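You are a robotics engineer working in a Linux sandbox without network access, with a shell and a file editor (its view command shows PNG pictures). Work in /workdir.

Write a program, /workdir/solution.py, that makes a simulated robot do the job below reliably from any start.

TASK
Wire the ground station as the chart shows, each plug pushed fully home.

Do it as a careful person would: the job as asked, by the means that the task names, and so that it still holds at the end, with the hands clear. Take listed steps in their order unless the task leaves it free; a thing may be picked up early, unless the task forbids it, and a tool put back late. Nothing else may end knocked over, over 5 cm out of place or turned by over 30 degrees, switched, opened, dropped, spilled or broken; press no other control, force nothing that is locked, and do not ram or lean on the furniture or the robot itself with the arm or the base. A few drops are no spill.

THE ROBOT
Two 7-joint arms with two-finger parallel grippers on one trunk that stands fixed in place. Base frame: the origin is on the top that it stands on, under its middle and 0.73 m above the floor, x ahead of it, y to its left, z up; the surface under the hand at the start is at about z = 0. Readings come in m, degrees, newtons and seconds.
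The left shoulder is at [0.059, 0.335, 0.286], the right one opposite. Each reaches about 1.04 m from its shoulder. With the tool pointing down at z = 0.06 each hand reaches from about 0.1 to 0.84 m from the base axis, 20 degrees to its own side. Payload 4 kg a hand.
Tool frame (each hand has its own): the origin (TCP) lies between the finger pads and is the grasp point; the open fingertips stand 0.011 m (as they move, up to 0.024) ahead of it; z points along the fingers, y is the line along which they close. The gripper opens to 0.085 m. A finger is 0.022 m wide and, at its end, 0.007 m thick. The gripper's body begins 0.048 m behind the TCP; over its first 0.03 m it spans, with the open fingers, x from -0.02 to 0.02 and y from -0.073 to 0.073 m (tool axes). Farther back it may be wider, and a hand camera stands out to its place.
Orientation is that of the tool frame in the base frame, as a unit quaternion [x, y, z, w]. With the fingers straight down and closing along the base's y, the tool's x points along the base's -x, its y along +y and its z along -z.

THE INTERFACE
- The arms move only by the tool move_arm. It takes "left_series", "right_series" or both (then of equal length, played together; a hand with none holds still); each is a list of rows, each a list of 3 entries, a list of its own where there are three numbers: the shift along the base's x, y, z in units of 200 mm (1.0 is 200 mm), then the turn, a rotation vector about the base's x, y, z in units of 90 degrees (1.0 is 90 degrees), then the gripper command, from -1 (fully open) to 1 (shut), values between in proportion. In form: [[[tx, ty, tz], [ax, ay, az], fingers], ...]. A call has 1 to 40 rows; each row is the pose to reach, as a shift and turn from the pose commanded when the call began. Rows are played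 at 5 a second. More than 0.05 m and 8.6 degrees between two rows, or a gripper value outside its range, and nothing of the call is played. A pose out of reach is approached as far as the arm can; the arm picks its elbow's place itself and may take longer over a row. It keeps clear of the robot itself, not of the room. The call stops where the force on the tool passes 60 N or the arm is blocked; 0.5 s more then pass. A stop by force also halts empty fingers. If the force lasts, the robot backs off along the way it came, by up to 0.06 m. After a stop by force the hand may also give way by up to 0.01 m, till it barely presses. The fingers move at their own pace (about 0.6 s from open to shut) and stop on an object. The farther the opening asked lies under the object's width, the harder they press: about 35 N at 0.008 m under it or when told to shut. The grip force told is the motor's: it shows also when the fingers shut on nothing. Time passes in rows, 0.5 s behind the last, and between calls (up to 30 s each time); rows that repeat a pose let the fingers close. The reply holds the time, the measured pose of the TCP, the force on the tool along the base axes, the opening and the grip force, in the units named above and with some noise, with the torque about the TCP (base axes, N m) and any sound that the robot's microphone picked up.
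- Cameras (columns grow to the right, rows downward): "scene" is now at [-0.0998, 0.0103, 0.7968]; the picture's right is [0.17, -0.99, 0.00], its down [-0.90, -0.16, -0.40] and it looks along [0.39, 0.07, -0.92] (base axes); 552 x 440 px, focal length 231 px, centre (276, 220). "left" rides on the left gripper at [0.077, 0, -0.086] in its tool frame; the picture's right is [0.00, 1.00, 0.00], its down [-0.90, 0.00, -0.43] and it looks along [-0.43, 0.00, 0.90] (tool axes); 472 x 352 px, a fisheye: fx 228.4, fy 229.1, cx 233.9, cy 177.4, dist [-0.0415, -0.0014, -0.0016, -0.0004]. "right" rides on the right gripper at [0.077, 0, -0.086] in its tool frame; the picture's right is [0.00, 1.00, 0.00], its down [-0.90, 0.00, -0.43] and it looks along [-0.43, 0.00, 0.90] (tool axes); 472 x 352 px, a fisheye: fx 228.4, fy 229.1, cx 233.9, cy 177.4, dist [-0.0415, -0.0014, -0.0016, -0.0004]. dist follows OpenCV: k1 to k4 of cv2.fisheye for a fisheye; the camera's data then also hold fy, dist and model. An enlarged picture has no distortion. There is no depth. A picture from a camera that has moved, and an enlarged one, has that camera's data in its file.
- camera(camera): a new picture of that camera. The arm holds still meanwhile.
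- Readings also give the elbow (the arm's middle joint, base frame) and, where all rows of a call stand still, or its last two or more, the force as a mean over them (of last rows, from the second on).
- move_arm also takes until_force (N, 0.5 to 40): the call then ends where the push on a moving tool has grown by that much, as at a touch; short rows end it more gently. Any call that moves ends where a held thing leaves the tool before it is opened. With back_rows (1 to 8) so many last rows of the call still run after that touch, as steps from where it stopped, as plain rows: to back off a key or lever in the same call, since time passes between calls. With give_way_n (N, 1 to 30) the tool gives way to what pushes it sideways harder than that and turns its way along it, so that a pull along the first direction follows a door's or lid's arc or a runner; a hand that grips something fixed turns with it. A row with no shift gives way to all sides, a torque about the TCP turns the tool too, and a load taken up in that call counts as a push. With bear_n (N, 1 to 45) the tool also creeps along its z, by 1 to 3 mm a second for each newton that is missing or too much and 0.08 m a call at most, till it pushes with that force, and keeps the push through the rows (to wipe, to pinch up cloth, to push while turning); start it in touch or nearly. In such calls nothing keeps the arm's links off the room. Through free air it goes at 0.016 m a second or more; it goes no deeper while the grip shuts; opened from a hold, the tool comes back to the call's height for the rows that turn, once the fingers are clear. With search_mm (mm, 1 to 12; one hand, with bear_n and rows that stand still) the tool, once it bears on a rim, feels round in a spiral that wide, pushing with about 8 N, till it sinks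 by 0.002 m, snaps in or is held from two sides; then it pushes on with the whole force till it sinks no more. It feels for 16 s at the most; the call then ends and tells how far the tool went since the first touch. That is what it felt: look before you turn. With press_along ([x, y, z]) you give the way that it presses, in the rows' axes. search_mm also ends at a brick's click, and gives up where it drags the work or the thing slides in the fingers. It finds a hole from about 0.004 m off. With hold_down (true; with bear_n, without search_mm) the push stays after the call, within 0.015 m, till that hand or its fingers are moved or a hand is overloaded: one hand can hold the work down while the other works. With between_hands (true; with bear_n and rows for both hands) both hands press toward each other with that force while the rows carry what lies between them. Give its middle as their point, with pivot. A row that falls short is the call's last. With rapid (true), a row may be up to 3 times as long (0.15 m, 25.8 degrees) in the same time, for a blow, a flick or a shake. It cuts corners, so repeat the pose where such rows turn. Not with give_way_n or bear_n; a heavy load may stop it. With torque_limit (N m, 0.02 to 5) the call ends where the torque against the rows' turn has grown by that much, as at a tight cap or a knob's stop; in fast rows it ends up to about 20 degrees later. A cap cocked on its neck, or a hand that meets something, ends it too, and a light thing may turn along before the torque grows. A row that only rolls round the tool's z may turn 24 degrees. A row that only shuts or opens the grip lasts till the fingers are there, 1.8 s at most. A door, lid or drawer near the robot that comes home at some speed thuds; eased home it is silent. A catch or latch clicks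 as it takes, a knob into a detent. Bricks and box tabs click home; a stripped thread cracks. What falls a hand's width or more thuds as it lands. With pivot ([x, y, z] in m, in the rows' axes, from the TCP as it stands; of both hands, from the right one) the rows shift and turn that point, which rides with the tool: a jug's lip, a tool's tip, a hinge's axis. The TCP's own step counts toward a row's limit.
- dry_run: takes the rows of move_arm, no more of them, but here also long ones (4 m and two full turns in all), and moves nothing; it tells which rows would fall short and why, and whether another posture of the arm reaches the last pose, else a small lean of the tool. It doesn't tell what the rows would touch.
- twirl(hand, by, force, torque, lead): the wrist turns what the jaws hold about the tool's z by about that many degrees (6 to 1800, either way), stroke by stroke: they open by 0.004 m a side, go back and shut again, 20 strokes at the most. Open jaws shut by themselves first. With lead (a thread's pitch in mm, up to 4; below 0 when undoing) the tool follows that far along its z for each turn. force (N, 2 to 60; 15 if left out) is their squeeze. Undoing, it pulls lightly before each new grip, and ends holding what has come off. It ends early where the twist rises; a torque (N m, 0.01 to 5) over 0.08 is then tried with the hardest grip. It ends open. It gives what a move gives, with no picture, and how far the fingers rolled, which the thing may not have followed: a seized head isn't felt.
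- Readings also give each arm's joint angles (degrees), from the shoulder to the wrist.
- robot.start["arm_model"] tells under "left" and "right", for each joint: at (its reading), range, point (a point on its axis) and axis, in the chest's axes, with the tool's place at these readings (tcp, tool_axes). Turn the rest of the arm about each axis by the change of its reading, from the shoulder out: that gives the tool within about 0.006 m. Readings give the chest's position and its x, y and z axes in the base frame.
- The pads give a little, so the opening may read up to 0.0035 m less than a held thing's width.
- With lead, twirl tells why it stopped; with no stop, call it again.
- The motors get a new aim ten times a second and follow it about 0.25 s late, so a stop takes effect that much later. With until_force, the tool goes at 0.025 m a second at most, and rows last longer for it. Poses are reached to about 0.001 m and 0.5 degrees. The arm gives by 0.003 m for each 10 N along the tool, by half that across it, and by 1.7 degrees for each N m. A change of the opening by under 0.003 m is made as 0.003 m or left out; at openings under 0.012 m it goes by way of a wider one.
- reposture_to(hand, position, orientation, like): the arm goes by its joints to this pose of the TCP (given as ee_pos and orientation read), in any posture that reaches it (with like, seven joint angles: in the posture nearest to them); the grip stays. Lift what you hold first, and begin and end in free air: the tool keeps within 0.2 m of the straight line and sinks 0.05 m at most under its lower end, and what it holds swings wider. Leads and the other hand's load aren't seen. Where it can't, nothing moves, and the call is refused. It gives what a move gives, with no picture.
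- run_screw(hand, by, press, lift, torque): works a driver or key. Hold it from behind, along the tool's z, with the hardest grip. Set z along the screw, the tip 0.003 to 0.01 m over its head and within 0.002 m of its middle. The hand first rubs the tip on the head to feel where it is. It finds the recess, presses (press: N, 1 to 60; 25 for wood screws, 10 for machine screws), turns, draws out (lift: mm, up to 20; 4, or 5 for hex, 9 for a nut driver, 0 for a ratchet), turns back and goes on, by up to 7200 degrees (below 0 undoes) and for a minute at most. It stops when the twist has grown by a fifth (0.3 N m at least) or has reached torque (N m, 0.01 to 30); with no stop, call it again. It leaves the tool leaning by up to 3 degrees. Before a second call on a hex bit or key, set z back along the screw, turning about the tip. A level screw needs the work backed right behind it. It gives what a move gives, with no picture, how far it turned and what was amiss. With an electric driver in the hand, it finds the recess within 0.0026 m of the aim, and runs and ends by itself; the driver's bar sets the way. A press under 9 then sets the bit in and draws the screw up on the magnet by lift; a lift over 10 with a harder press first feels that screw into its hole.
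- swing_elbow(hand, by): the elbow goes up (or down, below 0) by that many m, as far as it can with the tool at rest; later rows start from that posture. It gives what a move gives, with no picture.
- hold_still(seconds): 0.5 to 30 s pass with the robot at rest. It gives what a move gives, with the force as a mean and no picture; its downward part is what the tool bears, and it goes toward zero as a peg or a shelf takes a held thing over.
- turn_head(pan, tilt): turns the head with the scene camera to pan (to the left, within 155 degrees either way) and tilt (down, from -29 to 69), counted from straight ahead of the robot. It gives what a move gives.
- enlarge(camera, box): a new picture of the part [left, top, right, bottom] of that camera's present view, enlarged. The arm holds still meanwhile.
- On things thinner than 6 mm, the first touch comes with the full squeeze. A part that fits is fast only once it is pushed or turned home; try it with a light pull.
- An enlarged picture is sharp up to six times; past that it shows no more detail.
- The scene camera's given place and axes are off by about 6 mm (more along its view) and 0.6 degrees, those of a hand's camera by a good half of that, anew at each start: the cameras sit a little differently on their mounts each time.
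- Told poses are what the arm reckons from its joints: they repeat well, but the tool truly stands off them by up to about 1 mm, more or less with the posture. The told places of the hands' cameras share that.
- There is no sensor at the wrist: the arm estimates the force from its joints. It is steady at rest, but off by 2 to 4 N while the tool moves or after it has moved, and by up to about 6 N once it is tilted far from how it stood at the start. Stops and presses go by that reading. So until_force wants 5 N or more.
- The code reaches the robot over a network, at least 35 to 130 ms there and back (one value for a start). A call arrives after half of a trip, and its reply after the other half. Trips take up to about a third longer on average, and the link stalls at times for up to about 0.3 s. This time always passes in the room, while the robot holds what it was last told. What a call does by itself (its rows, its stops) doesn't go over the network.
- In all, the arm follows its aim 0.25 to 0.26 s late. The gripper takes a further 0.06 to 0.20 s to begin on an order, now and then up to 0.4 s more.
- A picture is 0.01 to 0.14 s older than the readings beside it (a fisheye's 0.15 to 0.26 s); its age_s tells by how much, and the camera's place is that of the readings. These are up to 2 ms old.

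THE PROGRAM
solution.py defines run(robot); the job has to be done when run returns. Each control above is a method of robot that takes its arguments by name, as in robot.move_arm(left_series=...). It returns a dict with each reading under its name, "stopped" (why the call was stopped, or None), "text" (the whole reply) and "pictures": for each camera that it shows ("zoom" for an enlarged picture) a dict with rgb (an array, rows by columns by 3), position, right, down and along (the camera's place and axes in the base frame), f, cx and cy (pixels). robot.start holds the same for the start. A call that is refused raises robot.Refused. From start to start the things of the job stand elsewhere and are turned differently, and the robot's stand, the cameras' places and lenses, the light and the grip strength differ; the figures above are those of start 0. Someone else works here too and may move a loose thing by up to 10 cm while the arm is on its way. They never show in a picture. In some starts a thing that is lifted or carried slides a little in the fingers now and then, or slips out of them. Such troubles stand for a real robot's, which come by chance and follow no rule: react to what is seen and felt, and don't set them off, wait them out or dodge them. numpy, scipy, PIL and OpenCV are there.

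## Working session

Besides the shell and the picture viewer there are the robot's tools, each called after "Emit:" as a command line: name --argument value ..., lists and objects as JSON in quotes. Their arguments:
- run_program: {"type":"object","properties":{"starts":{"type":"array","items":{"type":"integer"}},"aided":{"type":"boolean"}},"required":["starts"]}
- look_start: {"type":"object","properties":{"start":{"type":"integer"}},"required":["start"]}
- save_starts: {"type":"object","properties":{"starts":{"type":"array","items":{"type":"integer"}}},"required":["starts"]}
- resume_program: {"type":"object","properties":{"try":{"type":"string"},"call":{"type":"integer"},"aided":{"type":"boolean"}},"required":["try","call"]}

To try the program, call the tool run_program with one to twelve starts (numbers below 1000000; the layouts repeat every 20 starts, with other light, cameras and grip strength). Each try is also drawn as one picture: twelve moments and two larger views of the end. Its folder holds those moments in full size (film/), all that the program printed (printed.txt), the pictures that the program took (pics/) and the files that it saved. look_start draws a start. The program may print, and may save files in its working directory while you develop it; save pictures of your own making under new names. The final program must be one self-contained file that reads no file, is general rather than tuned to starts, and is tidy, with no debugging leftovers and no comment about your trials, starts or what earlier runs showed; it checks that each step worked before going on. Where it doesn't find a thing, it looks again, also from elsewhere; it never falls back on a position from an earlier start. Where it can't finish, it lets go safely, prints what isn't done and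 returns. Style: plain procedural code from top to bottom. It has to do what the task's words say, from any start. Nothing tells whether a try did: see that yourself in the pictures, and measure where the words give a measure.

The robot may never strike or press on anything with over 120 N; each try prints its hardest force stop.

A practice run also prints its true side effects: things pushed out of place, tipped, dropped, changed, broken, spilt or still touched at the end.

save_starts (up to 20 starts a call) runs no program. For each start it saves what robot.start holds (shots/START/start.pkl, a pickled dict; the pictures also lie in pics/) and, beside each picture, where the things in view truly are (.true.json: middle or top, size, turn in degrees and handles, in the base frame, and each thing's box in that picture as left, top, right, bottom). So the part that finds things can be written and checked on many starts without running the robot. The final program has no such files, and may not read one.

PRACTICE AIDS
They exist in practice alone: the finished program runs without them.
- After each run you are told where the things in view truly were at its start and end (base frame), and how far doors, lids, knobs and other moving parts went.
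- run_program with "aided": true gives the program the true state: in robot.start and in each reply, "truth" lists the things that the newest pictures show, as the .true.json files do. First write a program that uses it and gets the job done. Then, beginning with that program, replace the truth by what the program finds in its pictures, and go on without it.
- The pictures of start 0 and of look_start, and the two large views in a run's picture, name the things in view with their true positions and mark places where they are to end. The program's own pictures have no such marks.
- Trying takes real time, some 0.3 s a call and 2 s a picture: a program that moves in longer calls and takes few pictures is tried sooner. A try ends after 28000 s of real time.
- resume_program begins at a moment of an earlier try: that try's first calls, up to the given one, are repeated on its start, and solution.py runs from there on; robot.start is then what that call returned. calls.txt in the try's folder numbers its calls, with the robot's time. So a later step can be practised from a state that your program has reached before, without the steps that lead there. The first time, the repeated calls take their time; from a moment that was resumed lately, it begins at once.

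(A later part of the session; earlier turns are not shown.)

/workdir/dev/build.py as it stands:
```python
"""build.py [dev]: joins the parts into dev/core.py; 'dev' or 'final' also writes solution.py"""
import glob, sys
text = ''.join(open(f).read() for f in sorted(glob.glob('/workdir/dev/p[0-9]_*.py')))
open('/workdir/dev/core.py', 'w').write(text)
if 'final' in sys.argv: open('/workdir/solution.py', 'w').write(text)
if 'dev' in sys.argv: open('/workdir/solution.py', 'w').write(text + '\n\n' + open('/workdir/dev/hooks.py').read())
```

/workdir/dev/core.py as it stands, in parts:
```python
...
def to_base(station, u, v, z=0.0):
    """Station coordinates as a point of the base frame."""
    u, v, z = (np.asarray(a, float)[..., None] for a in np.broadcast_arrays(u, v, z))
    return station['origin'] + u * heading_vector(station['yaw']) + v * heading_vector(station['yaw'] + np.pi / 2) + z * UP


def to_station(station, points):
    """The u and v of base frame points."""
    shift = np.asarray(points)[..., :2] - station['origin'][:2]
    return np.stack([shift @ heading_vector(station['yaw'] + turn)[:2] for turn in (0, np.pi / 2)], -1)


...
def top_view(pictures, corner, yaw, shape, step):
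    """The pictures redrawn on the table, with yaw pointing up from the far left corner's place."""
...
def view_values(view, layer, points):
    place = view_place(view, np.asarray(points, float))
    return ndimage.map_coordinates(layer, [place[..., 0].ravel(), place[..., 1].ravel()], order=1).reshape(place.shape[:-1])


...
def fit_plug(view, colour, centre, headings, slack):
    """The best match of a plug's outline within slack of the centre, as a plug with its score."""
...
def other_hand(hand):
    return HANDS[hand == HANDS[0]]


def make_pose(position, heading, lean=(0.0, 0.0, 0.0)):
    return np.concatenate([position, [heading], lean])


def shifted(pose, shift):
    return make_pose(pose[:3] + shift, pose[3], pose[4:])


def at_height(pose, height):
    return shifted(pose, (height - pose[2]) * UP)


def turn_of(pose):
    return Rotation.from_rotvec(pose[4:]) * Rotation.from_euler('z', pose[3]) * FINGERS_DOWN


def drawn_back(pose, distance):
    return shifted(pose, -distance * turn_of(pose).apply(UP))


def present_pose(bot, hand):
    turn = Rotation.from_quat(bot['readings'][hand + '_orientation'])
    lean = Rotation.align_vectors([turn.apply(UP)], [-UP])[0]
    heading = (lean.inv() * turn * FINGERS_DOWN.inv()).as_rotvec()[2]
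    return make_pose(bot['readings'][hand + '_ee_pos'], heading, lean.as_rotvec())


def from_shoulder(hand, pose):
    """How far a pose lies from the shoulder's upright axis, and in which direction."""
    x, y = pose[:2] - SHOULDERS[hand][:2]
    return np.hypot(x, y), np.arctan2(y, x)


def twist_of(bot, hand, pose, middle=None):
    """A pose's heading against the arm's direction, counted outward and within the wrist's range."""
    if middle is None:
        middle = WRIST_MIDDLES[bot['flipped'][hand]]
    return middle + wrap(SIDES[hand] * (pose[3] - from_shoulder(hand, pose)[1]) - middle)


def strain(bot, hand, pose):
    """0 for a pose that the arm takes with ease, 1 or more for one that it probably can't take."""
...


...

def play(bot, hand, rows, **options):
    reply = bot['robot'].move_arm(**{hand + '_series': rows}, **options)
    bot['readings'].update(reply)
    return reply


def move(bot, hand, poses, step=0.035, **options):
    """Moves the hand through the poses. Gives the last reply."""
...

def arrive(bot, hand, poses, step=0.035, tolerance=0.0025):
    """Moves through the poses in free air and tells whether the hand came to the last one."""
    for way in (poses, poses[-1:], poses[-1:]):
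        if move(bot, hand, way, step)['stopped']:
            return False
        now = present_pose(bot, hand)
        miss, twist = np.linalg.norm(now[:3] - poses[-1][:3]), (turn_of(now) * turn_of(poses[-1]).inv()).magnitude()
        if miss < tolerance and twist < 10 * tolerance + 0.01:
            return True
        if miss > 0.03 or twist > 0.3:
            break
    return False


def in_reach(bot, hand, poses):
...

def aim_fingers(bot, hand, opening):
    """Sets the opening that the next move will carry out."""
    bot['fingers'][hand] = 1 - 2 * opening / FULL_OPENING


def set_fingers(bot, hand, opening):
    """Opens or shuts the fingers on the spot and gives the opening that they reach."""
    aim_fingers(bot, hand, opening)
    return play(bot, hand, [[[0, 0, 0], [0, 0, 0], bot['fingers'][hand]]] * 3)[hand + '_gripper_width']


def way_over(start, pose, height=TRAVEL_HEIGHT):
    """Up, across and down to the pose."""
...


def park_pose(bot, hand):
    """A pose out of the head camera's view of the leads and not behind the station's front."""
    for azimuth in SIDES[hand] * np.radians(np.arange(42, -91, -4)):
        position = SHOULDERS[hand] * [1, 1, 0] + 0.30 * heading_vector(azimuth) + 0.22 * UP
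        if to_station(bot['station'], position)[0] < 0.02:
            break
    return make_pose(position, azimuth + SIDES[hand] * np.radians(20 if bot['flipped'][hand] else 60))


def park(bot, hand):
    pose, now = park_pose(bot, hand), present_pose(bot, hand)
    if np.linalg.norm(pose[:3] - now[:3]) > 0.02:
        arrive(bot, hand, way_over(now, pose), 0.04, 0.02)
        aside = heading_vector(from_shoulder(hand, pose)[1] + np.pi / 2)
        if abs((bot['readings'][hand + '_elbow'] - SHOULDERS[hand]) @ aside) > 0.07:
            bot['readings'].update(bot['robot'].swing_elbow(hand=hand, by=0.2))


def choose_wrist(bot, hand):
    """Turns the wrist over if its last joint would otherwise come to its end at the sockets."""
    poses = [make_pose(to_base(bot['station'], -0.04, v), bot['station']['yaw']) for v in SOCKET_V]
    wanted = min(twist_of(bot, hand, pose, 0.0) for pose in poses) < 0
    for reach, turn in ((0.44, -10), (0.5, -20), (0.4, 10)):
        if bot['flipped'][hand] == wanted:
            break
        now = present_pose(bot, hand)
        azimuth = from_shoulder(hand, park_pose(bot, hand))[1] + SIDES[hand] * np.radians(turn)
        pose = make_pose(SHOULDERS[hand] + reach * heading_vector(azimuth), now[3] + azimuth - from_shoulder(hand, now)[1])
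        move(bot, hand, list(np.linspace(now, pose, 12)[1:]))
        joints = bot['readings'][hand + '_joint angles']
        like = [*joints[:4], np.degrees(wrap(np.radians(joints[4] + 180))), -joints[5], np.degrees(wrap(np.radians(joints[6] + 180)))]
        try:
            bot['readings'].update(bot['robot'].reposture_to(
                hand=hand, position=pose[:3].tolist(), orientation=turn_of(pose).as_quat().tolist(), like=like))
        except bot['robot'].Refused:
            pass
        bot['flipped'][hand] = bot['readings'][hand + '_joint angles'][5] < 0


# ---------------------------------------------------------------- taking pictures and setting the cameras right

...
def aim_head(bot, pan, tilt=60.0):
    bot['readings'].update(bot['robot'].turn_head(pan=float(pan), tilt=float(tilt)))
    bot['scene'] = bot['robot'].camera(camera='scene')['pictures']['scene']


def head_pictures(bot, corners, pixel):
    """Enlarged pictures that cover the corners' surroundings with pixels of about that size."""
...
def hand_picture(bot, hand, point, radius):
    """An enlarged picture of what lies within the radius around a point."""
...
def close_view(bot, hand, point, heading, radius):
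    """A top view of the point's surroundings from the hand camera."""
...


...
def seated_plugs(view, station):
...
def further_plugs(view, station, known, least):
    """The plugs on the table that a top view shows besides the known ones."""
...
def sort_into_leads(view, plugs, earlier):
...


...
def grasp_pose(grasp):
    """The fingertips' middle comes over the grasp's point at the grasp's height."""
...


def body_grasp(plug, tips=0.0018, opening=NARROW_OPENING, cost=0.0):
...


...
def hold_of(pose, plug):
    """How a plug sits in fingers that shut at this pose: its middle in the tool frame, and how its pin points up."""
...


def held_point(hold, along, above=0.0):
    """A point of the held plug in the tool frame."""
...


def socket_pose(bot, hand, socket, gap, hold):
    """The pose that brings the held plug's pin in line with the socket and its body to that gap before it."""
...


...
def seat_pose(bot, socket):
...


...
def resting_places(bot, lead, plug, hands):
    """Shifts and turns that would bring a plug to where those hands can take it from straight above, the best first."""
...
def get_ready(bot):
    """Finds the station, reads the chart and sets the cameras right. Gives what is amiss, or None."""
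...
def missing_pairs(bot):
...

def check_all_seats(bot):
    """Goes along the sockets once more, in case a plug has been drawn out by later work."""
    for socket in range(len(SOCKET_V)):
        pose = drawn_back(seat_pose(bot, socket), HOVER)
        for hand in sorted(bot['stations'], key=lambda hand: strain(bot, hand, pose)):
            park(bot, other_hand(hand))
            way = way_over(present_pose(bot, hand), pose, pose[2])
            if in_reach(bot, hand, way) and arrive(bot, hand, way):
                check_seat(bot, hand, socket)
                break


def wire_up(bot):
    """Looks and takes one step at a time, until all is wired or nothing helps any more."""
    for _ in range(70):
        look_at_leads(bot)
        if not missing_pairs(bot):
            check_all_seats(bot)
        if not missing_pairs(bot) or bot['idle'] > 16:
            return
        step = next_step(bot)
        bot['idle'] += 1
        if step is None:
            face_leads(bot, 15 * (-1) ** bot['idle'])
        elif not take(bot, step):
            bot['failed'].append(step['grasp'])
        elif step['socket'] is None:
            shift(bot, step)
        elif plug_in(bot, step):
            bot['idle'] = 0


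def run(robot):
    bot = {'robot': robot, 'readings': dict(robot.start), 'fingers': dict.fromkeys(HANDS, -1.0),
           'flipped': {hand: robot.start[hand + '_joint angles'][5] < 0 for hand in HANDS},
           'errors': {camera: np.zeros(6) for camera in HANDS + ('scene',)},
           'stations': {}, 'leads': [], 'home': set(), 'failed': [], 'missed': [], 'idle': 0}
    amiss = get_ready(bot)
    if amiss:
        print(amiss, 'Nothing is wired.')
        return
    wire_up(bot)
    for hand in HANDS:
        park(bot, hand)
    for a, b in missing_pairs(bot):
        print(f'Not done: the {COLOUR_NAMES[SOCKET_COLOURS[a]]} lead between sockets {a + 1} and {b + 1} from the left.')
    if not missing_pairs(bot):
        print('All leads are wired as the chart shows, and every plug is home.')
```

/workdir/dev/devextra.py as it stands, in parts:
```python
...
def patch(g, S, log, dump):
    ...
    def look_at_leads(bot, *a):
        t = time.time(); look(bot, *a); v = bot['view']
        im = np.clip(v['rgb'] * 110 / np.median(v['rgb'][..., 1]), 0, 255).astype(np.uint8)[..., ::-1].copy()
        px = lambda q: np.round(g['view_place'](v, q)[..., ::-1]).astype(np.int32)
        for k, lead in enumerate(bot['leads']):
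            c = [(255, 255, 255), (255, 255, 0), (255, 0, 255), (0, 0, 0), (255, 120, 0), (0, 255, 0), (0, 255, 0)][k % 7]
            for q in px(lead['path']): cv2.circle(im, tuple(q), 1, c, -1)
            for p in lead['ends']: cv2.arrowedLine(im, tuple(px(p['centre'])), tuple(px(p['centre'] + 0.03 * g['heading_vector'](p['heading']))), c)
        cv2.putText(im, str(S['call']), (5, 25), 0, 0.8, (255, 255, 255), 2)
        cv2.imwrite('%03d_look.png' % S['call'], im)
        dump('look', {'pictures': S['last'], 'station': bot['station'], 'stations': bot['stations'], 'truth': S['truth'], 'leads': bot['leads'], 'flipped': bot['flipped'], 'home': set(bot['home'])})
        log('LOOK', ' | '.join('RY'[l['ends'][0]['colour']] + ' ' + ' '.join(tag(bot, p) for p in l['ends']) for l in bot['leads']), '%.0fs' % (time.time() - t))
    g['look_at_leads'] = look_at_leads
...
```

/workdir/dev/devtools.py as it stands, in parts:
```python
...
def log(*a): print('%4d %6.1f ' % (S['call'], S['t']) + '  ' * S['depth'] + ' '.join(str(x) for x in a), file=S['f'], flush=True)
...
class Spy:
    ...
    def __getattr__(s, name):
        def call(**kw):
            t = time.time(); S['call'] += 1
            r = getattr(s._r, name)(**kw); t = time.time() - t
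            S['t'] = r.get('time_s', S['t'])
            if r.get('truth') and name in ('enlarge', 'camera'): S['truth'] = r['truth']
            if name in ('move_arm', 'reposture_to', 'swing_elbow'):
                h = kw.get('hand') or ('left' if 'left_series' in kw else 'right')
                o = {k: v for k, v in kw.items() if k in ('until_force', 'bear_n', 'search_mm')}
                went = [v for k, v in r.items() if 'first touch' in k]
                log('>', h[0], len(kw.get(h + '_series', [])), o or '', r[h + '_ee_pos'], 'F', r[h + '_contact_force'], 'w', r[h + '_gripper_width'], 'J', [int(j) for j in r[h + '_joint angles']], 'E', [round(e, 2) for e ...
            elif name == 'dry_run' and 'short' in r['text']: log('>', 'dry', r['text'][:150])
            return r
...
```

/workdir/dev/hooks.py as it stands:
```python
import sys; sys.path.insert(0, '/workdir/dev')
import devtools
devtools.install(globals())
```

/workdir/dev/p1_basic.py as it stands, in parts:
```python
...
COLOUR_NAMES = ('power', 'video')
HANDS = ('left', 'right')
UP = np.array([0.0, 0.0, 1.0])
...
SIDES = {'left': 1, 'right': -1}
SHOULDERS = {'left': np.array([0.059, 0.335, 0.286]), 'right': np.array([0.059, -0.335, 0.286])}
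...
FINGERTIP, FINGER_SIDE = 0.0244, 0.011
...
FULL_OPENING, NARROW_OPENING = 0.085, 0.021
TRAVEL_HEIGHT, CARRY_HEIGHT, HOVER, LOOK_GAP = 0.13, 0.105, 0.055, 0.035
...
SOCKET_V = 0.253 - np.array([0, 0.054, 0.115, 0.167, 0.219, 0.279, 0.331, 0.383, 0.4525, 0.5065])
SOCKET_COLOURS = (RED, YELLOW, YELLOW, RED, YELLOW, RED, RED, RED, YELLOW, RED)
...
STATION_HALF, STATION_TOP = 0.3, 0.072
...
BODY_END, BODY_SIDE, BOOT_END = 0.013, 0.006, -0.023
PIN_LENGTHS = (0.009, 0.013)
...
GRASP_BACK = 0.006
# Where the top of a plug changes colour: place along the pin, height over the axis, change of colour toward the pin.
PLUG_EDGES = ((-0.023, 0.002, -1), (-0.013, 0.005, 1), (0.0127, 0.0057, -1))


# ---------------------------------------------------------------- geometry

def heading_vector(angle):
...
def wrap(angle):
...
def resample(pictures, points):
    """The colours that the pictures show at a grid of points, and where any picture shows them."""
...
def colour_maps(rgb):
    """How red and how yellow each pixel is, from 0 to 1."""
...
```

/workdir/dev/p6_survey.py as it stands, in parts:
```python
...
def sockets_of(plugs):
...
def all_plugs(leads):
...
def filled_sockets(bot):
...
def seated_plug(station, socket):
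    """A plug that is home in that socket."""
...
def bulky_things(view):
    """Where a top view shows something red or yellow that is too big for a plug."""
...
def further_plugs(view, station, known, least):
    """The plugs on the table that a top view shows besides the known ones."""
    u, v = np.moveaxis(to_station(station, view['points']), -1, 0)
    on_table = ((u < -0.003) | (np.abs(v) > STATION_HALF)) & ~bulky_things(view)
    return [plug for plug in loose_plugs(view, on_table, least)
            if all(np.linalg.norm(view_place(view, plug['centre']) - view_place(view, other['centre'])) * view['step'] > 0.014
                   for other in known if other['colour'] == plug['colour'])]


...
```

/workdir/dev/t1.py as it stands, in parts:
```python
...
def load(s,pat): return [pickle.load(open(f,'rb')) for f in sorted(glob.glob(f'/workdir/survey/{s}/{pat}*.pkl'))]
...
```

```bash
cd /workdir && python dev/build.py && cat > dev/t7.py <<'EOF'
"""replays the stored looks of a run through sort_into_leads"""
import sys, glob, pickle, time; sys.path.insert(0,'/workdir/dev')
from core import *
num = lambda f: int(f.rsplit('/', 1)[1].split('_')[0])
leads=[]
for f in sorted(glob.glob('/workdir/runs/%s*/*look.pkl' % sys.argv[1]), key=num)[:int(sys.argv[2])]:
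    d = pickle.load(open(f, 'rb')); st=d['station']
    view = top_view(d['pictures'], to_base(st, 0.1, 0.44, 0.004), st['yaw'], (520, 940), 0.001)
    plugs = seated_plugs(view, st); plugs += further_plugs(view, st, plugs, 0.45)
    t=time.time(); leads = sort_into_leads(view, plugs, leads)
    tag = lambda p: 'S%d' % p['socket'] if p['socket'] is not None else '(%d,%d%s)' % (*(to_station(st, p['centre'])*1000), '' if p['score']>0.6 else ';%.2f' % p['score'])
    extra = [tag(p) for p in plugs if not any(np.allclose(p['centre'], q['centre']) for q in all_plugs(leads))]
    print(num(f), ' | '.join(' '.join(map(tag, l)) for l in leads), 'EXTRA' if extra else '', *extra, '%.1fs' % (time.time()-t), flush=True)
EOF
(python dev/t7.py 015_start2 19 > tmp/o1.txt &  python dev/t7.py 015_start3 20 > tmp/o2.txt; wait); cat tmp/o1.txt tmp/o2.txt
```

```text
42 (-130,167) (-163,-272) | (-25,86) (-47,-351) | (-213,77) (-114,-350) | (-33,-170) (-117,258) | (-136,-109) (-26,304) EXTRA (-41,-433;0.49) 1.8s
56 (-130,167) (-163,-272) | (-45,-341) (-167,73) | (-213,77) (-114,-350) | (-116,258) (-56,-160) | (-136,-109) (-26,304) EXTRA (-41,-433;0.49) 1.8s
69 (-130,167) (-163,-272) | (-167,73) (-45,-341) | (-213,77) (-114,-350) | (-116,258) (-56,-161) | (-18,306) (-136,-109) EXTRA (-41,-433;0.49) 1.5s
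84 (-130,167) (-163,-272) | (-84,-300) (-182,99) | (-213,77) (-114,-350) | (-116,258) (-56,-161) | (-136,-109) (-18,306) EXTRA (-41,-433;0.49) 1.4s
99 (-130,167) (-163,-272) | (-181,104) (-84,-300) | (-213,77) (-114,-350) | (-115,264) (-99,-128) | (-140,-114) (-18,303) EXTRA (-41,-433;0.49) 1.4s
114 (-130,166) (-163,-272) | (-184,105) (-84,-300) | (-213,77) (-114,-350) | (-115,265) (-100,-144) | (-144,-125) (-161,228) EXTRA (-41,-433;0.49) 1.5s
130 (-163,-272) (-130,166) | S9 (-182,94) | (-213,77) (-114,-350) | (-115,267) (-99,-157) | (-146,-129) (-164,229) EXTRA (-41,-433;0.49) 1.5s
147 (-130,166) (-163,-272) | S9 S5 | (-214,77) (-114,-350) | (-115,267) (-99,-157) | (-146,-129) (-164,229) EXTRA (-41,-433;0.49) 1.7s
164 (-163,-272) (-130,167) | S9 S5 | (-213,77) (-114,-350) | S4 (-104,-197) | (-165,231) (-146,-129) EXTRA (-41,-433;0.49) 1.7s
186 (-163,-272) (-130,167) | S9 S5 | (-213,77) (-114,-350) | S4 S8 | (-137,-145) (-166,232) EXTRA (-41,-433;0.49) 1.8s
209 (-163,-272) (-130,167) | S9 S5 | (-213,77) (-114,-350) | S4 S8 | S2 (-164,226) EXTRA (-41,-433;0.49) 1.6s
224 (-163,-272) (-130,167) | S9 S5 | (-213,77) (-114,-350) | S4 (-76,-157) | S2 (-164,226) EXTRA (-41,-433;0.49) 1.5s
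241 S6 (-124,162) | S9 S5 | (-213,77) (-114,-350) | S4 (-75,-158) | S2 (-164,225) EXTRA (-41,-433;0.49) 1.7s
255 S6 (-100,201) | S9 S5 | (-213,77) (-114,-350) | S4 (-76,-157) | S2 (-142,229) EXTRA (-41,-433;0.49) 1.8s
272 S0 S6 | S9 S5 | (-114,-350) (-213,77) | S4 (-100,-133) | S2 (-165,218) EXTRA (-64,10;0.50) (-41,-433;0.49) 2.1s
290 S0 S6 | S9 S5 | S7 (-214,102) | S4 (-100,-133) | S2 (-165,218) EXTRA (-64,10;0.50) (-41,-433;0.49) (-64,21;0.45) 2.1s
307 S0 S6 | S9 S5 | S7 S3 | S4 (-100,-135) | S2 (-165,218) EXTRA (-64,10;0.50) (-41,-433;0.49) 2.2s
321 S0 S6 | S9 S5 | S7 S3 | S4 (-100,-135) | S2 (-163,181) EXTRA (-41,-433;0.49) (-76,17;0.46) 1.7s
335 S0 S6 | S9 S5 | S7 S3 | S4 (-100,-135) | S2 (-163,220) EXTRA (-64,11;0.50) (-41,-433;0.49) (-64,22;0.46) 2.2s
52 (-75,-195) (-145,237) | (-156,-330) (-264,96) | (-38,-134) (-30,306) | (-185,-130) (-194,310) | (-120,-252) (-103,179)  1.7s
69 (-75,-195) (-145,237) | (-156,-330) (-264,96) | (-37,-165) (-91,268) | (-185,-130) (-194,310) | (-120,-252) (-102,179)  1.5s
87 (-75,-195) (-146,237) | (-156,-330) (-264,96) | (-96,-143) (-93,276) | (-185,-130) (-194,310) | (-120,-252) (-102,179)  1.7s
107 (-75,-195) (-145,237) | (-156,-330) (-264,96) | (-109,-183) S3 | (-185,-130) (-194,310) | (-121,-252) (-102,179)  1.5s
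128 (-75,-195) (-145,237) | (-156,-330) (-264,96) | S7 S3 | (-185,-130) (-194,310) | (-121,-252) (-102,179)  1.4s
155 (-75,-195) (-145,237) | (-156,-330) (-264,96) | S7 S3 | (-185,-130) (-194,310) | S1 (-124,-171)  1.2s
176 (-75,-195) (-146,237) | (-156,-330) (-264,96) | S7 S3 | (-185,-130) (-194,310) | S2 S1  1.3s
197 S6 (-155,227) | (-156,-330) (-264,96) | S7 S3 | (-185,-130) (-194,310) | S2 S1  1.5s
214 S6 (-157,234) | (-156,-330) (-264,96) | S3 S7 | (-185,-130) (-194,310) | S1 S2  1.4s
235 S6 S0 | (-156,-330) (-264,96) | S7 S3 | (-185,-130) (-194,310) | S1 S2  1.3s
258 S6 S0 | (-156,-330) (-264,96) | S7 S3 | (-185,-130) (-194,310) | S2 (-129,190)  1.2s
276 S6 S0 | (-156,-330) (-264,96) | S7 S3 | (-185,-130) (-194,310) | S2 (-131,186)  1.3s
299 S6 (-153,265) | (-156,-330) (-264,96) | S7 S3 | (-185,-130) (-194,310) | (-86,138) (-197,59;0.00) EXTRA (-207,184;0.52) 1.4s
319 S6 S0 | (-156,-330) (-264,96) | S7 S3 | (-185,-127) (-191,307) | (-163,197) (-221,634;0.00) EXTRA (-20,115;0.55) 1.5s
337 S6 S0 | (-156,-330) (-264,96) | S7 S3 | (-186,-127) (-190,305) | (-157,12) (-166,167)  1.6s
358 S6 S0 | (-156,-330) (-264,96) | S7 S3 | (-186,-127) (-190,305) | S2 (-167,166)  1.7s
368 S6 S0 | (-156,-330) (-264,96) | S7 S3 | (-186,-127) (-190,305) | S2 (-167,166)  1.6s
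384 S6 S0 | (-156,-330) (-264,96) | S7 S3 | (-186,-128) (-191,305) | S2 (-165,169)  1.6s
401 S6 S0 | (-156,-330) (-264,96) | S7 S3 | (-186,-126) (-188,305) | S2 (-83,203)  1.4s
412 S6 S0 | (-156,-330) (-264,96) | S7 S3 | (-186,-126) (-188,305) | S2 (-84,203)  1.6s
```

```bash
cd /workdir && python - <<'EOF'
def edit(p, *pairs):
    s=open(p).read()
    for a,b in pairs:
        assert s.count(a)==1, (p, s.count(a), a)
        s=s.replace(a,b)
    open(p,'w').write(s)
edit('dev/p6_survey.py', ("(np.abs(v) > STATION_HALF)) & ~bulky_things(view)", "(np.abs(v) > STATION_HALF)) & (np.abs(v) < STATION_HALF + 0.11) & ~bulky_things(view)"))
s=open('dev/p4_motion.py').read()
a=s.index('def park_pose')
s=s[:a]+'''def park_pose(bot, hand):
    """A pose out of the head camera's view of the leads and not behind the station's front."""
    for reach, azimuth in [(0.38, 42)] + [(0.30, azimuth) for azimuth in range(42, -91, -4)]:
        azimuth = SIDES[hand] * np.radians(azimuth)
        position = SHOULDERS[hand] * [1, 1, 0] + reach * heading_vector(azimuth) + 0.22 * UP
        if to_station(bot['station'], position)[0] < 0.02:
            break
    return make_pose(position, azimuth + SIDES[hand] * np.radians(20 if bot['flipped'][hand] else 60))


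def take_posture(bot, hand, flipped):
    """Brings the arm into its plain posture with the elbow up, its wrist turned over or not."""
    for reach, turn in ((0.44, -10), (0.5, -20), (0.4, 10)):
        now = present_pose(bot, hand)
        azimuth = from_shoulder(hand, park_pose(bot, hand))[1] + SIDES[hand] * np.radians(turn)
        pose = make_pose(SHOULDERS[hand] + reach * heading_vector(azimuth), now[3] + azimuth - from_shoulder(hand, now)[1])
        move(bot, hand, list(np.linspace(now, pose, 12)[1:]))
        pose[3] = azimuth + SIDES[hand] * np.radians(20 if flipped else 60)
        like = [-SIDES[hand] * np.degrees(azimuth), 22, 0, 87] + ([165, -75, -20] if flipped else [0, 75, 120])
        command(bot, 'reposture_to', hand=hand, position=pose[:3].tolist(), orientation=turn_of(pose).as_quat().tolist(), like=like)
        bot['flipped'][hand] = bot['readings'][hand + '_joint angles'][5] < 0
        if bot['flipped'][hand] == flipped and not is_twisted(bot, hand):
            break


def is_twisted(bot, hand):
    joints = bot['readings'][hand + '_joint angles']
    return joints[1] < 0 or abs(joints[2]) > 100


def park(bot, hand):
    """Takes the hand out of the way and sets the elbow upright again."""
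    pose, now = park_pose(bot, hand), present_pose(bot, hand)
    if np.linalg.norm(pose[:3] - now[:3]) > 0.02:
        arrive(bot, hand, way_over(now, pose), 0.04, 0.02)
        if is_twisted(bot, hand):
            take_posture(bot, hand, bot['flipped'][hand])
            arrive(bot, hand, [park_pose(bot, hand)], 0.04, 0.02)
        aside = heading_vector(from_shoulder(hand, pose)[1] + np.pi / 2)
        if abs((bot['readings'][hand + '_elbow'] - SHOULDERS[hand]) @ aside) > 0.07:
            command(bot, 'swing_elbow', hand=hand, by=0.2)


def choose_wrist(bot, hand):
    """Turns the wrist over if its last joint would otherwise come to its end at the sockets."""
    poses = [make_pose(to_base(bot['station'], -0.04, v), bot['station']['yaw']) for v in SOCKET_V]
    flipped = min(twist_of(bot, hand, pose, 0.0) for pose in poses) < 0
    if flipped != bot['flipped'][hand]:
        take_posture(bot, hand, flipped)
'''
open('dev/p4_motion.py','w').write(s)
edit('dev/p4_motion.py', ('''def play(bot, hand, rows, **options):
    reply = bot['robot'].move_arm(**{hand + '_series': rows}, **options)
    bot['readings'].update(reply)
    return reply
''','''def command(bot, name, **arguments):
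    """Calls a control that moves the robot and notes the readings. A refusal counts as a stop."""
    try:
        reply = getattr(bot['robot'], name)(**arguments)
    except bot['robot'].Refused:
        return {'stopped': 'refused'}
    bot['readings'].update(reply)
    return reply


def play(bot, hand, rows, **options):
    return command(bot, 'move_arm', **{hand + '_series': rows}, **options)
'''),
('''def arrive(bot, hand, poses, step=0.035, tolerance=0.0025):''','''def arrive(bot, hand, poses, step=0.035, tolerance=0.0025, **options):'''),
('''        if move(bot, hand, way, step)['stopped']:''','''        if move(bot, hand, way, step, **options)['stopped']:'''),
('''    return play(bot, hand, [[[0, 0, 0], [0, 0, 0], bot['fingers'][hand]]] * 3)[hand + '_gripper_width']
''','''    play(bot, hand, still_rows(bot, hand))
    return bot['readings'][hand + '_gripper_width']
'''),
('''def aim_fingers(''','''def still_rows(bot, hand):
    return [[[0, 0, 0], [0, 0, 0], bot['fingers'][hand]]] * 3


def aim_fingers('''))
edit('dev/p5_cameras.py', ('''    bot['readings'].update(bot['robot'].turn_head(pan=float(pan), tilt=float(tilt)))''','''    command(bot, 'turn_head', pan=float(pan), tilt=float(tilt))'''))
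EOF
cat > dev/p8_act.py <<'EOF'


# ---------------------------------------------------------------- looking at the leads

def sight_plug(bot, hand, plug):
    """The plug as the hand camera finds it near its expected place, or None."""
    view = close_view(bot, hand, plug['centre'], plug['heading'], 0.045)
    seen = fit_plug(view, plug['colour'], plug['centre'], plug['heading'] + np.radians(np.arange(-12, 13, 4)), 0.01)
    seen = fit_plug(view, plug['colour'], seen['centre'], seen['heading'] + np.radians(np.arange(-3, 3.1, 1)), 0.002)
    return seen if seen['score'] > 0.45 else None


def check_seat(bot, hand, socket):
    """Looks with a hand that hovers over a socket whether its plug is fully home, and notes it. Gives the plug, if any."""
    station = bot['stations'][hand]
    seen = sight_plug(bot, hand, seated_plug(station, socket))
    bot['home'].discard(socket)
    if seen is not None and to_station(station, seen['centre'])[0] > -BODY_END - 0.0022:
        bot['home'].add(socket)
    return [] if seen is None else [dict(seen, socket=socket)]


def hover_at(bot, poses, height):
    """Brings a hand to whichever of the poses is easiest to reach. Gives that hand, or None."""
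    for hand, pose in sorted(itertools.product(bot['stations'], poses), key=lambda option: strain(bot, *option))[:6]:
        park(bot, other_hand(hand))
        way = way_over(present_pose(bot, hand), pose, height)
        if in_reach(bot, hand, way) and arrive(bot, hand, way):
            return hand
    return None


def visit_seat(bot, socket):
    pose = drawn_back(seat_pose(bot, socket), HOVER)
    hand = hover_at(bot, [pose], pose[2])
    return [] if hand is None else check_seat(bot, hand, socket)


def plugs_from_above(bot, place, known):
    """The plugs around a place on the table that a hand camera shows besides the known ones."""
    station = bot['station']
    point = to_base(station, *np.clip(to_station(station, place), [-0.34, -0.38], [-0.03, 0.34]), BODY_SIDE)
    poses = [at_height(make_pose(point + 0.04 * heading_vector(angle), angle), 0.17) for angle in np.radians(np.arange(0, 360, 45))]
    hand = hover_at(bot, [pose for pose in poses if to_station(station, pose[:3])[0] < -0.05], TRAVEL_HEIGHT)
    return [] if hand is None else further_plugs(close_view(bot, hand, point, present_pose(bot, hand)[3], 0.1), station, known, 0.55)


def likely_places(bot, leads, plugs):
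    """Where to look for the plugs that the leads lack: at faint finds, earlier places and guesses, or all over."""
    seen = [plug for plug in all_plugs(leads) if plug['score']]
    places = []
    for plug in plugs + all_plugs(bot['leads']) + all_plugs(leads):
        alike = [other['centre'] for other in seen if other['colour'] == plug['colour']]
        if (len(alike) < SOCKET_COLOURS.count(plug['colour']) and plug['socket'] is None
                and all(np.linalg.norm(plug['centre'] - centre) > 0.015 for centre in alike)
                and all(np.linalg.norm(plug['centre'] - centre) > 0.05 for centre in places)):
            places.append(plug['centre'])
    if len(leads) < len(bot['pairs']) or bot['idle'] % 4 == 3:
        places += [to_base(bot['station'], u, v) for u in (-0.1, -0.26) for v in np.linspace(-0.32, 0.32, 5)]
    return places


def look_at_leads(bot):
    """Finds the plugs, in sockets or loose, and which belong together. What the head misses, a hand looks for."""
    for hand in HANDS:
        park(bot, hand)
    station = bot['station']
    corners = to_base(station, [0.05, 0.05, -0.38, -0.38], [0.42, -0.46, 0.42, -0.46])
    view = top_view(head_pictures(bot, corners, 0.0009), to_base(station, 0.1, 0.44, 0.004), station['yaw'], (520, 940), 0.001)
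    plugs = seated_plugs(view, station)
    for socket in filled_sockets(bot) - set(sockets_of(plugs)):
        plugs += visit_seat(bot, socket)
    plugs += further_plugs(view, station, plugs, 0.45)
    leads = sort_into_leads(view, plugs, bot['leads'])
    for place in likely_places(bot, leads, plugs):
        seen = [plug for plug in all_plugs(leads) if plug['score']]
        found = plugs_from_above(bot, place, seen) if len(seen) < len(SOCKET_V) else []
        if found:
            leads = sort_into_leads(view, seen + found, bot['leads'])
    for hand in HANDS:
        park(bot, hand)
    bot.update(view=view, leads=leads, bulky=view['points'][::8, ::8][bulky_things(view)[::8, ::8]])
    bot['home'] &= filled_sockets(bot)


# ---------------------------------------------------------------- taking, shifting and plugging in

def sight_grasp(bot, step):
    """Corrects the step's grasp by the hand camera. Tells whether the lead still lies there."""
    grasp, plug = step['grasp'], step['plug']
    if grasp['run'] is None:
        seen = sight_plug(bot, grasp['hand'], plug)
        if seen is not None:
            grasp.update(point=body_grasp(seen)['point'], heading=grasp['heading'] + wrap(seen['heading'] - plug['heading']))
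            plug.update(centre=seen['centre'], heading=seen['heading'])
        return seen is not None
    view = close_view(bot, grasp['hand'], grasp['point'], grasp['heading'], 0.045)
    middles = grasp['point'] + np.outer(np.arange(-0.005, 0.0051, 0.0005), heading_vector(grasp['heading'] + np.pi / 2))
    points = middles[:, None] + np.outer(np.linspace(-0.008, 0.008, 9), heading_vector(grasp['heading']))
    tint = ndimage.gaussian_filter1d(view_values(view, view['maps'][plug['colour']], points).mean(1), 2)
    grasp['point'] = middles[tint.argmax()]
    return tint.max() > 0.5


def sight_hold(bot, hand, colour, hold):
    """How the plug now sits in the fingers, by where its cord, boot and body end in the picture, or None."""
    now, step = present_pose(bot, hand), 0.0002
    turn, pivot = turn_of(now), held_point(hold, -GRASP_BACK)
    picture = hand_picture(bot, hand, now[:3] + turn.apply(pivot), 0.032)
    eye = turn.inv().apply(picture['position'] - now[:3])
    x, y = np.meshgrid(np.arange(-0.05, 0.04, step), np.linspace(-0.001, 0.001, 5))
    rgb = resample([picture], now[:3] + np.stack([x, y, 0 * x + pivot[2]], -1) @ turn.as_matrix().T)[0]
    changes = -ndimage.gaussian_filter1d(colour_maps(rgb)[colour].mean(0), 2.5, order=1)
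    slide, pitch = (grid.ravel() for grid in np.meshgrid(np.arange(-0.008, 0.008, 0.0001), np.radians(np.arange(-30, 30.1, 0.5))))
    holds = {'centre': pivot + np.outer(slide, [1, 0, 0]), 'pitch': pitch}
    scores = 0
    for along, above, change in PLUG_EDGES:
        rays = held_point(holds, along + GRASP_BACK, above) - eye
        scores = scores + change * np.interp(eye[0] + rays[:, 0] * (pivot[2] - eye[2]) / rays[:, 2], x[0], changes)
    best = scores.argmax()
    if scores[best] < 0.2:
        return None
    seen = {'centre': holds['centre'][best], 'pitch': pitch[best] - np.clip(pitch[best], *PITCH_DOUBT)}
    return dict(seen, centre=held_point(seen, GRASP_BACK), slide=slide[best])


def holds_body(bot, hand):
    return 0.0095 < bot['readings'][hand + '_gripper_width'] < 0.0145


def let_go(bot, hand, opening=NARROW_OPENING):
    """Opens the fingers and draws them off what they held."""
    set_fingers(bot, hand, opening)
    return arrive(bot, hand, [drawn_back(present_pose(bot, hand), HOVER)], 0.02, 0.004)


def take(bot, step):
    """Comes over the grasp, looks again, goes down and shuts. Tells whether the fingers hold what they should."""
    grasp, hand = step['grasp'], step['grasp']['hand']
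    aim_fingers(bot, hand, grasp['opening'])
    if not arrive(bot, hand, way_over(present_pose(bot, hand), drawn_back(grasp_pose(grasp), HOVER))) or not sight_grasp(bot, step):
        return False
    pose = grasp_pose(grasp)
    if not arrive(bot, hand, [drawn_back(pose, 0.016)], 0.02, 0.0018):
        return False
    move(bot, hand, [pose], 0.004, until_force=8)
    if present_pose(bot, hand)[2] < pose[2] + 0.003:
        width = set_fingers(bot, hand, 0.0)
        if holds_body(bot, hand) if grasp['run'] is None else width < 0.006:
            return True
    let_go(bot, hand, grasp['opening'])
    return False


def put_down(bot, step, way, target):
    """Carries what is held along the way toward the target as far as its cord allows, lowers it and lets go."""
    hand, start = step['grasp']['hand'], present_pose(bot, step['grasp']['hand'])
    if not arrive(bot, hand, way + [drawn_back(target, 0.018)], 0.02, 0.004, until_force=12):
        target = at_height(present_pose(bot, hand), target[2])
    if bot['readings'][hand + '_gripper_width'] > 0.002:
        move(bot, hand, [drawn_back(target, 0.002)], 0.004, until_force=8)
    let_go(bot, hand, step['grasp']['opening'] + 0.004)
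    plug = step['plug']
    plug.update(centre=plug['centre'] + target[:3] - start[:3], heading=plug['heading'] + target[3] - start[3])


def shift(bot, step):
    put_down(bot, step, [drawn_back(present_pose(bot, step['grasp']['hand']), 0.018)], step['target'])


def lay_aside(bot, step, hold):
    """Lays the held plug on a free place near the hand, to be taken anew."""
    hand, plug = step['grasp']['hand'], step['plug']
    now = present_pose(bot, hand)
    plug.update(centre=now[:3] + turn_of(now).apply(hold['centre']), heading=now[3])
    nearby = {'shift': (BODY_SIDE - plug['centre'][2]) * UP - 0.05 * heading_vector(bot['station']['yaw']), 'turn': 0.0}
    best = next(iter(resting_places(bot, step['lead'], plug, [hand])), nearby)
    target = make_pose(now[:3] + best['shift'], now[3] + best['turn'], now[4:])
    put_down(bot, step, way_over(now, target, now[2])[:2], target)


def snapped(replies):
    return any('snap' in str(reply.get('heard')) for reply in replies)


def push_home(bot, hand, socket, hold):
    """Pushes the held plug in, feeling for the hole if its pin stops on the rim. Tells whether it went all the way."""
    ahead, seat = heading_vector(bot['stations'][hand]['yaw']), socket_pose(bot, hand, socket, 0.0, hold)
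    rim = PIN_LENGTHS[SOCKET_COLOURS[socket]] - 0.002
    replies = [move(bot, hand, [shifted(seat, 0.02 * ahead)], 0.003, until_force=7)]
    if not snapped(replies) and (seat - present_pose(bot, hand))[:3] @ ahead > rim - 0.001:
        replies.append(play(bot, hand, still_rows(bot, hand), bear_n=20, search_mm=5, press_along=ahead.tolist()))
    for force in (10,) if snapped(replies) else (28, 38):
        now = present_pose(bot, hand)
        replies.append(move(bot, hand, [shifted(now, 0.032 * ahead)], 0.003, until_force=force))
        gap = (seat - present_pose(bot, hand))[:3] @ ahead
        if snapped(replies) or not 0.002 < gap < rim:
            break
    return snapped(replies) or gap <= 0.002


def bring_in(bot, step, hold):
    """Carries the held plug to the step's socket and pushes it in, unless it has come to sit askew in the fingers."""
    hand, socket, colour = step['grasp']['hand'], step['socket'], step['plug']['colour']
    if not arrive(bot, hand, way_over(present_pose(bot, hand), socket_pose(bot, hand, socket, LOOK_GAP, hold), CARRY_HEIGHT), 0.03, 0.004):
        return False
    leeway = 1 + 0.5 * bot['missed'].count((hand, socket))
    for _ in range(2):
        seen = sight_hold(bot, hand, colour, hold) if holds_body(bot, hand) else None
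        if seen is None or abs(seen['pitch']) > 0.14 * leeway or abs(seen['slide']) > 0.0035 * leeway:
            return False
        if not arrive(bot, hand, [socket_pose(bot, hand, socket, PIN_LENGTHS[colour] + 0.005, seen)], 0.01):
            return False
        if push_home(bot, hand, socket, seen):
            return True
        arrive(bot, hand, [socket_pose(bot, hand, socket, LOOK_GAP, seen)], 0.005, 0.004)
    return False


def plug_in(bot, step):
    """Puts the held plug into the step's socket or, failing that, on the table. Tells whether it is home."""
    hand, socket, plug = step['grasp']['hand'], step['socket'], step['plug']
    hold = hold_of(present_pose(bot, hand), plug)
    if plug['socket'] == socket:
        push_home(bot, hand, socket, hold)
    if plug['socket'] == socket or bring_in(bot, step, hold):
        plug.update(seated_plug(bot['station'], socket))
        let_go(bot, hand)
        check_seat(bot, hand, socket)
    elif bot['readings'][hand + '_gripper_width'] > 0.002:
        lay_aside(bot, step, hold)
    else:
        let_go(bot, hand)
    if socket not in bot['home']:
        bot['missed'].append((hand, socket))
    return socket in bot['home']
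EOF
python - <<'EOF'
def edit(p, *pairs):
    s=open(p).read()
    for a,b in pairs:
        assert s.count(a)==1, (p, s.count(a), a)
        s=s.replace(a,b)
    open(p,'w').write(s)
edit('/workdir/dev/p1_basic.py', ("PLUG_EDGES = ((-0.023, 0.002, -1), (-0.013, 0.005, 1), (0.0127, 0.0057, -1))\n", "PLUG_EDGES = ((-0.023, 0.002, -1), (-0.013, 0.005, 1), (0.0127, 0.0057, -1))\n# The span of pitches that a held plug may seem to have while it sits level.\nPITCH_DOUBT = (-0.01, 0.04)\n"))
s=open('/workdir/dev/p9_main.py').read()
a=s.index('def check_all_seats'); b=s.index('def wire_up')
s=s[:a]+s[b:]
s=s.replace('''            check_all_seats(bot)
''','''            for socket in range(len(SOCKET_V)):
                visit_seat(bot, socket)
''')
a=s.index('def run(robot)')
s=s[:a]+'''def clear_hands(bot):
    """Lowers and lets go whatever is still held, and takes both hands away."""
    for hand in HANDS:
        if bot['fingers'][hand] == 1:
            move(bot, hand, [at_height(present_pose(bot, hand), FINGERTIP + 0.004)], 0.004, until_force=8)
            let_go(bot, hand)
        park(bot, hand)


def run(robot):
    bot = {'robot': robot, 'readings': dict(robot.start), 'fingers': dict.fromkeys(HANDS, -1.0),
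           'flipped': {hand: robot.start[hand + '_joint angles'][5] < 0 for hand in HANDS},
           'errors': {camera: np.zeros(6) for camera in HANDS + ('scene',)},
           'stations': {}, 'leads': [], 'home': set(), 'failed': [], 'missed': [], 'idle': 0}
    try:
        amiss = get_ready(bot)
    except robot.Refused as refusal:
        amiss = f'A call was refused: {refusal}'
    if amiss:
        print(amiss, 'Nothing is wired.')
        return
    try:
        wire_up(bot)
    except robot.Refused as refusal:
        print('A call was refused:', refusal)
    clear_hands(bot)
    for a, b in missing_pairs(bot):
        print(f'Not done: the {COLOUR_NAMES[SOCKET_COLOURS[a]]} lead between sockets {a + 1} and {b + 1} from the left.')
    if not missing_pairs(bot):
        print('All leads are wired as the chart shows, and every plug is home.')
'''
open('/workdir/dev/p9_main.py','w').write(s)
edit('/workdir/dev/devextra.py', ("for q in px(lead['path']):", "for q in px(np.vstack([p['path'] for p in lead])):"), ("for p in lead['ends']: cv2", "for p in lead: cv2"),
 ("'RY'[l['ends'][0]['colour']] + ' ' + ' '.join(tag(bot, p) for p in l['ends'])", "'RY'[l[0]['colour']] + ' ' + ' '.join(tag(bot, p) for p in l)"),
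 ("check_all_seats", "visit_seat take_posture"))
edit('/workdir/dev/devtools.py', ("            r = getattr(s._r, name)(**kw); t = time.time() - t\n", """            try: r = getattr(s._r, name)(**kw); t = time.time() - t
            except s.Refused as e: log('> REFUSED', name, str(e)[:200]); raise
"""))
EOF
python dev/build.py dev && python -c "
import sys; sys.path.insert(0,'/workdir'); import solution" && python -m pyflakes dev/core.py 2>&1 | head
```

```text
python3.13: No module named pyflakes
```

```bash
cd /workdir && sed -i 's/way_over(now, target, now\[2\])\[:2\]/way_over(now, target, CARRY_HEIGHT)[:2]/' dev/p8_act.py && python dev/build.py dev && cat > dev/sum.sh <<'EOF'
#!/bin/bash
# sum.sh run: one line for each noteworthy event
for d in /workdir/runs/$1*; do echo "== $(basename $d): $(grep -c ' STEP ' $d/log.txt) steps, $(tail -1 $d/log.txt | sed -E 's/ +/ /g')"
python - $d/log.txt <<'PY'
import sys, re
out=[]
for l in open(sys.argv[1]):
    w=l.split()
    if len(w)<3: continue
    if w[2]=='STEP':
        m=re.search(r'STEP (\w) (\S+) (\w)\w+ tips (\S+) open (\d+) lean (\d+) run (\S+) to (\[.*\]|\d)', l)
        if not m: out.append('\n'+w[0]+':none' if 0 else w[0]+':none'); continue
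        c,p,h,t,o,lean,run,to=m.groups()
        out.append('%s:%s%s%s%s%s' % (w[0], c, h, '' if lean=='0' else 'L'+lean, '' if run=='None' else 'cord', '>'+to if len(to)==1 else '~'))
    elif w[2]=='=' and w[3]=='False' and l[12:14]=='= ': out.append('FAIL')
    elif 'pop' in l or 'thud' in l: out.append('(%s %s)' % (w[0], 'pop' if 'pop' in l else 'thud'))
    elif 'left the tool' in l: out.append('(%s slip)' % w[0])
    elif w[2] in ('lay_aside','plugs_from_above','take_posture'): out.append(w[2][:5])
    elif 'search_mm' in l: out.append('search')
    elif 'REFUSED' in l or 'Error' in l: out.append(l.strip()[:150])
    elif 'blocked' in l or 'passed 60' in l: out.append('(%s hard)' % w[0])
print(' '.join(out))
PY
done
EOF
chmod +x dev/sum.sh; dev/sum.sh 015_start3
```

```text
== 015_start3: 32 steps,  552 787.4 real time 1065
53:RlL19~ 71:RrL19~ 88:Rl>3 108:Rl>7 129:Yl>1 search 156:Yl>2 177:Rl>6 198:Rlcord~ 215:Rl>0 236:Yl~ (242 pop) plugs 259:Ylcord~ FAIL plugs 277:Ylcord~ (286 pop) plugs 300:Rl>0 320:Ylcord~ 338:Yl>2 359:Ylcord~ FAIL 369:Yl>1 FAIL 385:Ylcord~ 402:Ylcord~ FAIL 413:Ylcord~ FAIL 424:Ylcord~ FAIL 435:Ylcord~ FAIL 446:Ylcord~ FAIL 457:Ylcord~ FAIL 468:Ylcord~ FAIL 479:Ylcord~ FAIL 489:Ylcord~ FAIL 500:Ylcord~ FAIL 510:Ylcord~ FAIL 521:Ylcord~ FAIL 531:Ylcord~ FAIL 542:Ylcord~ FAIL
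```

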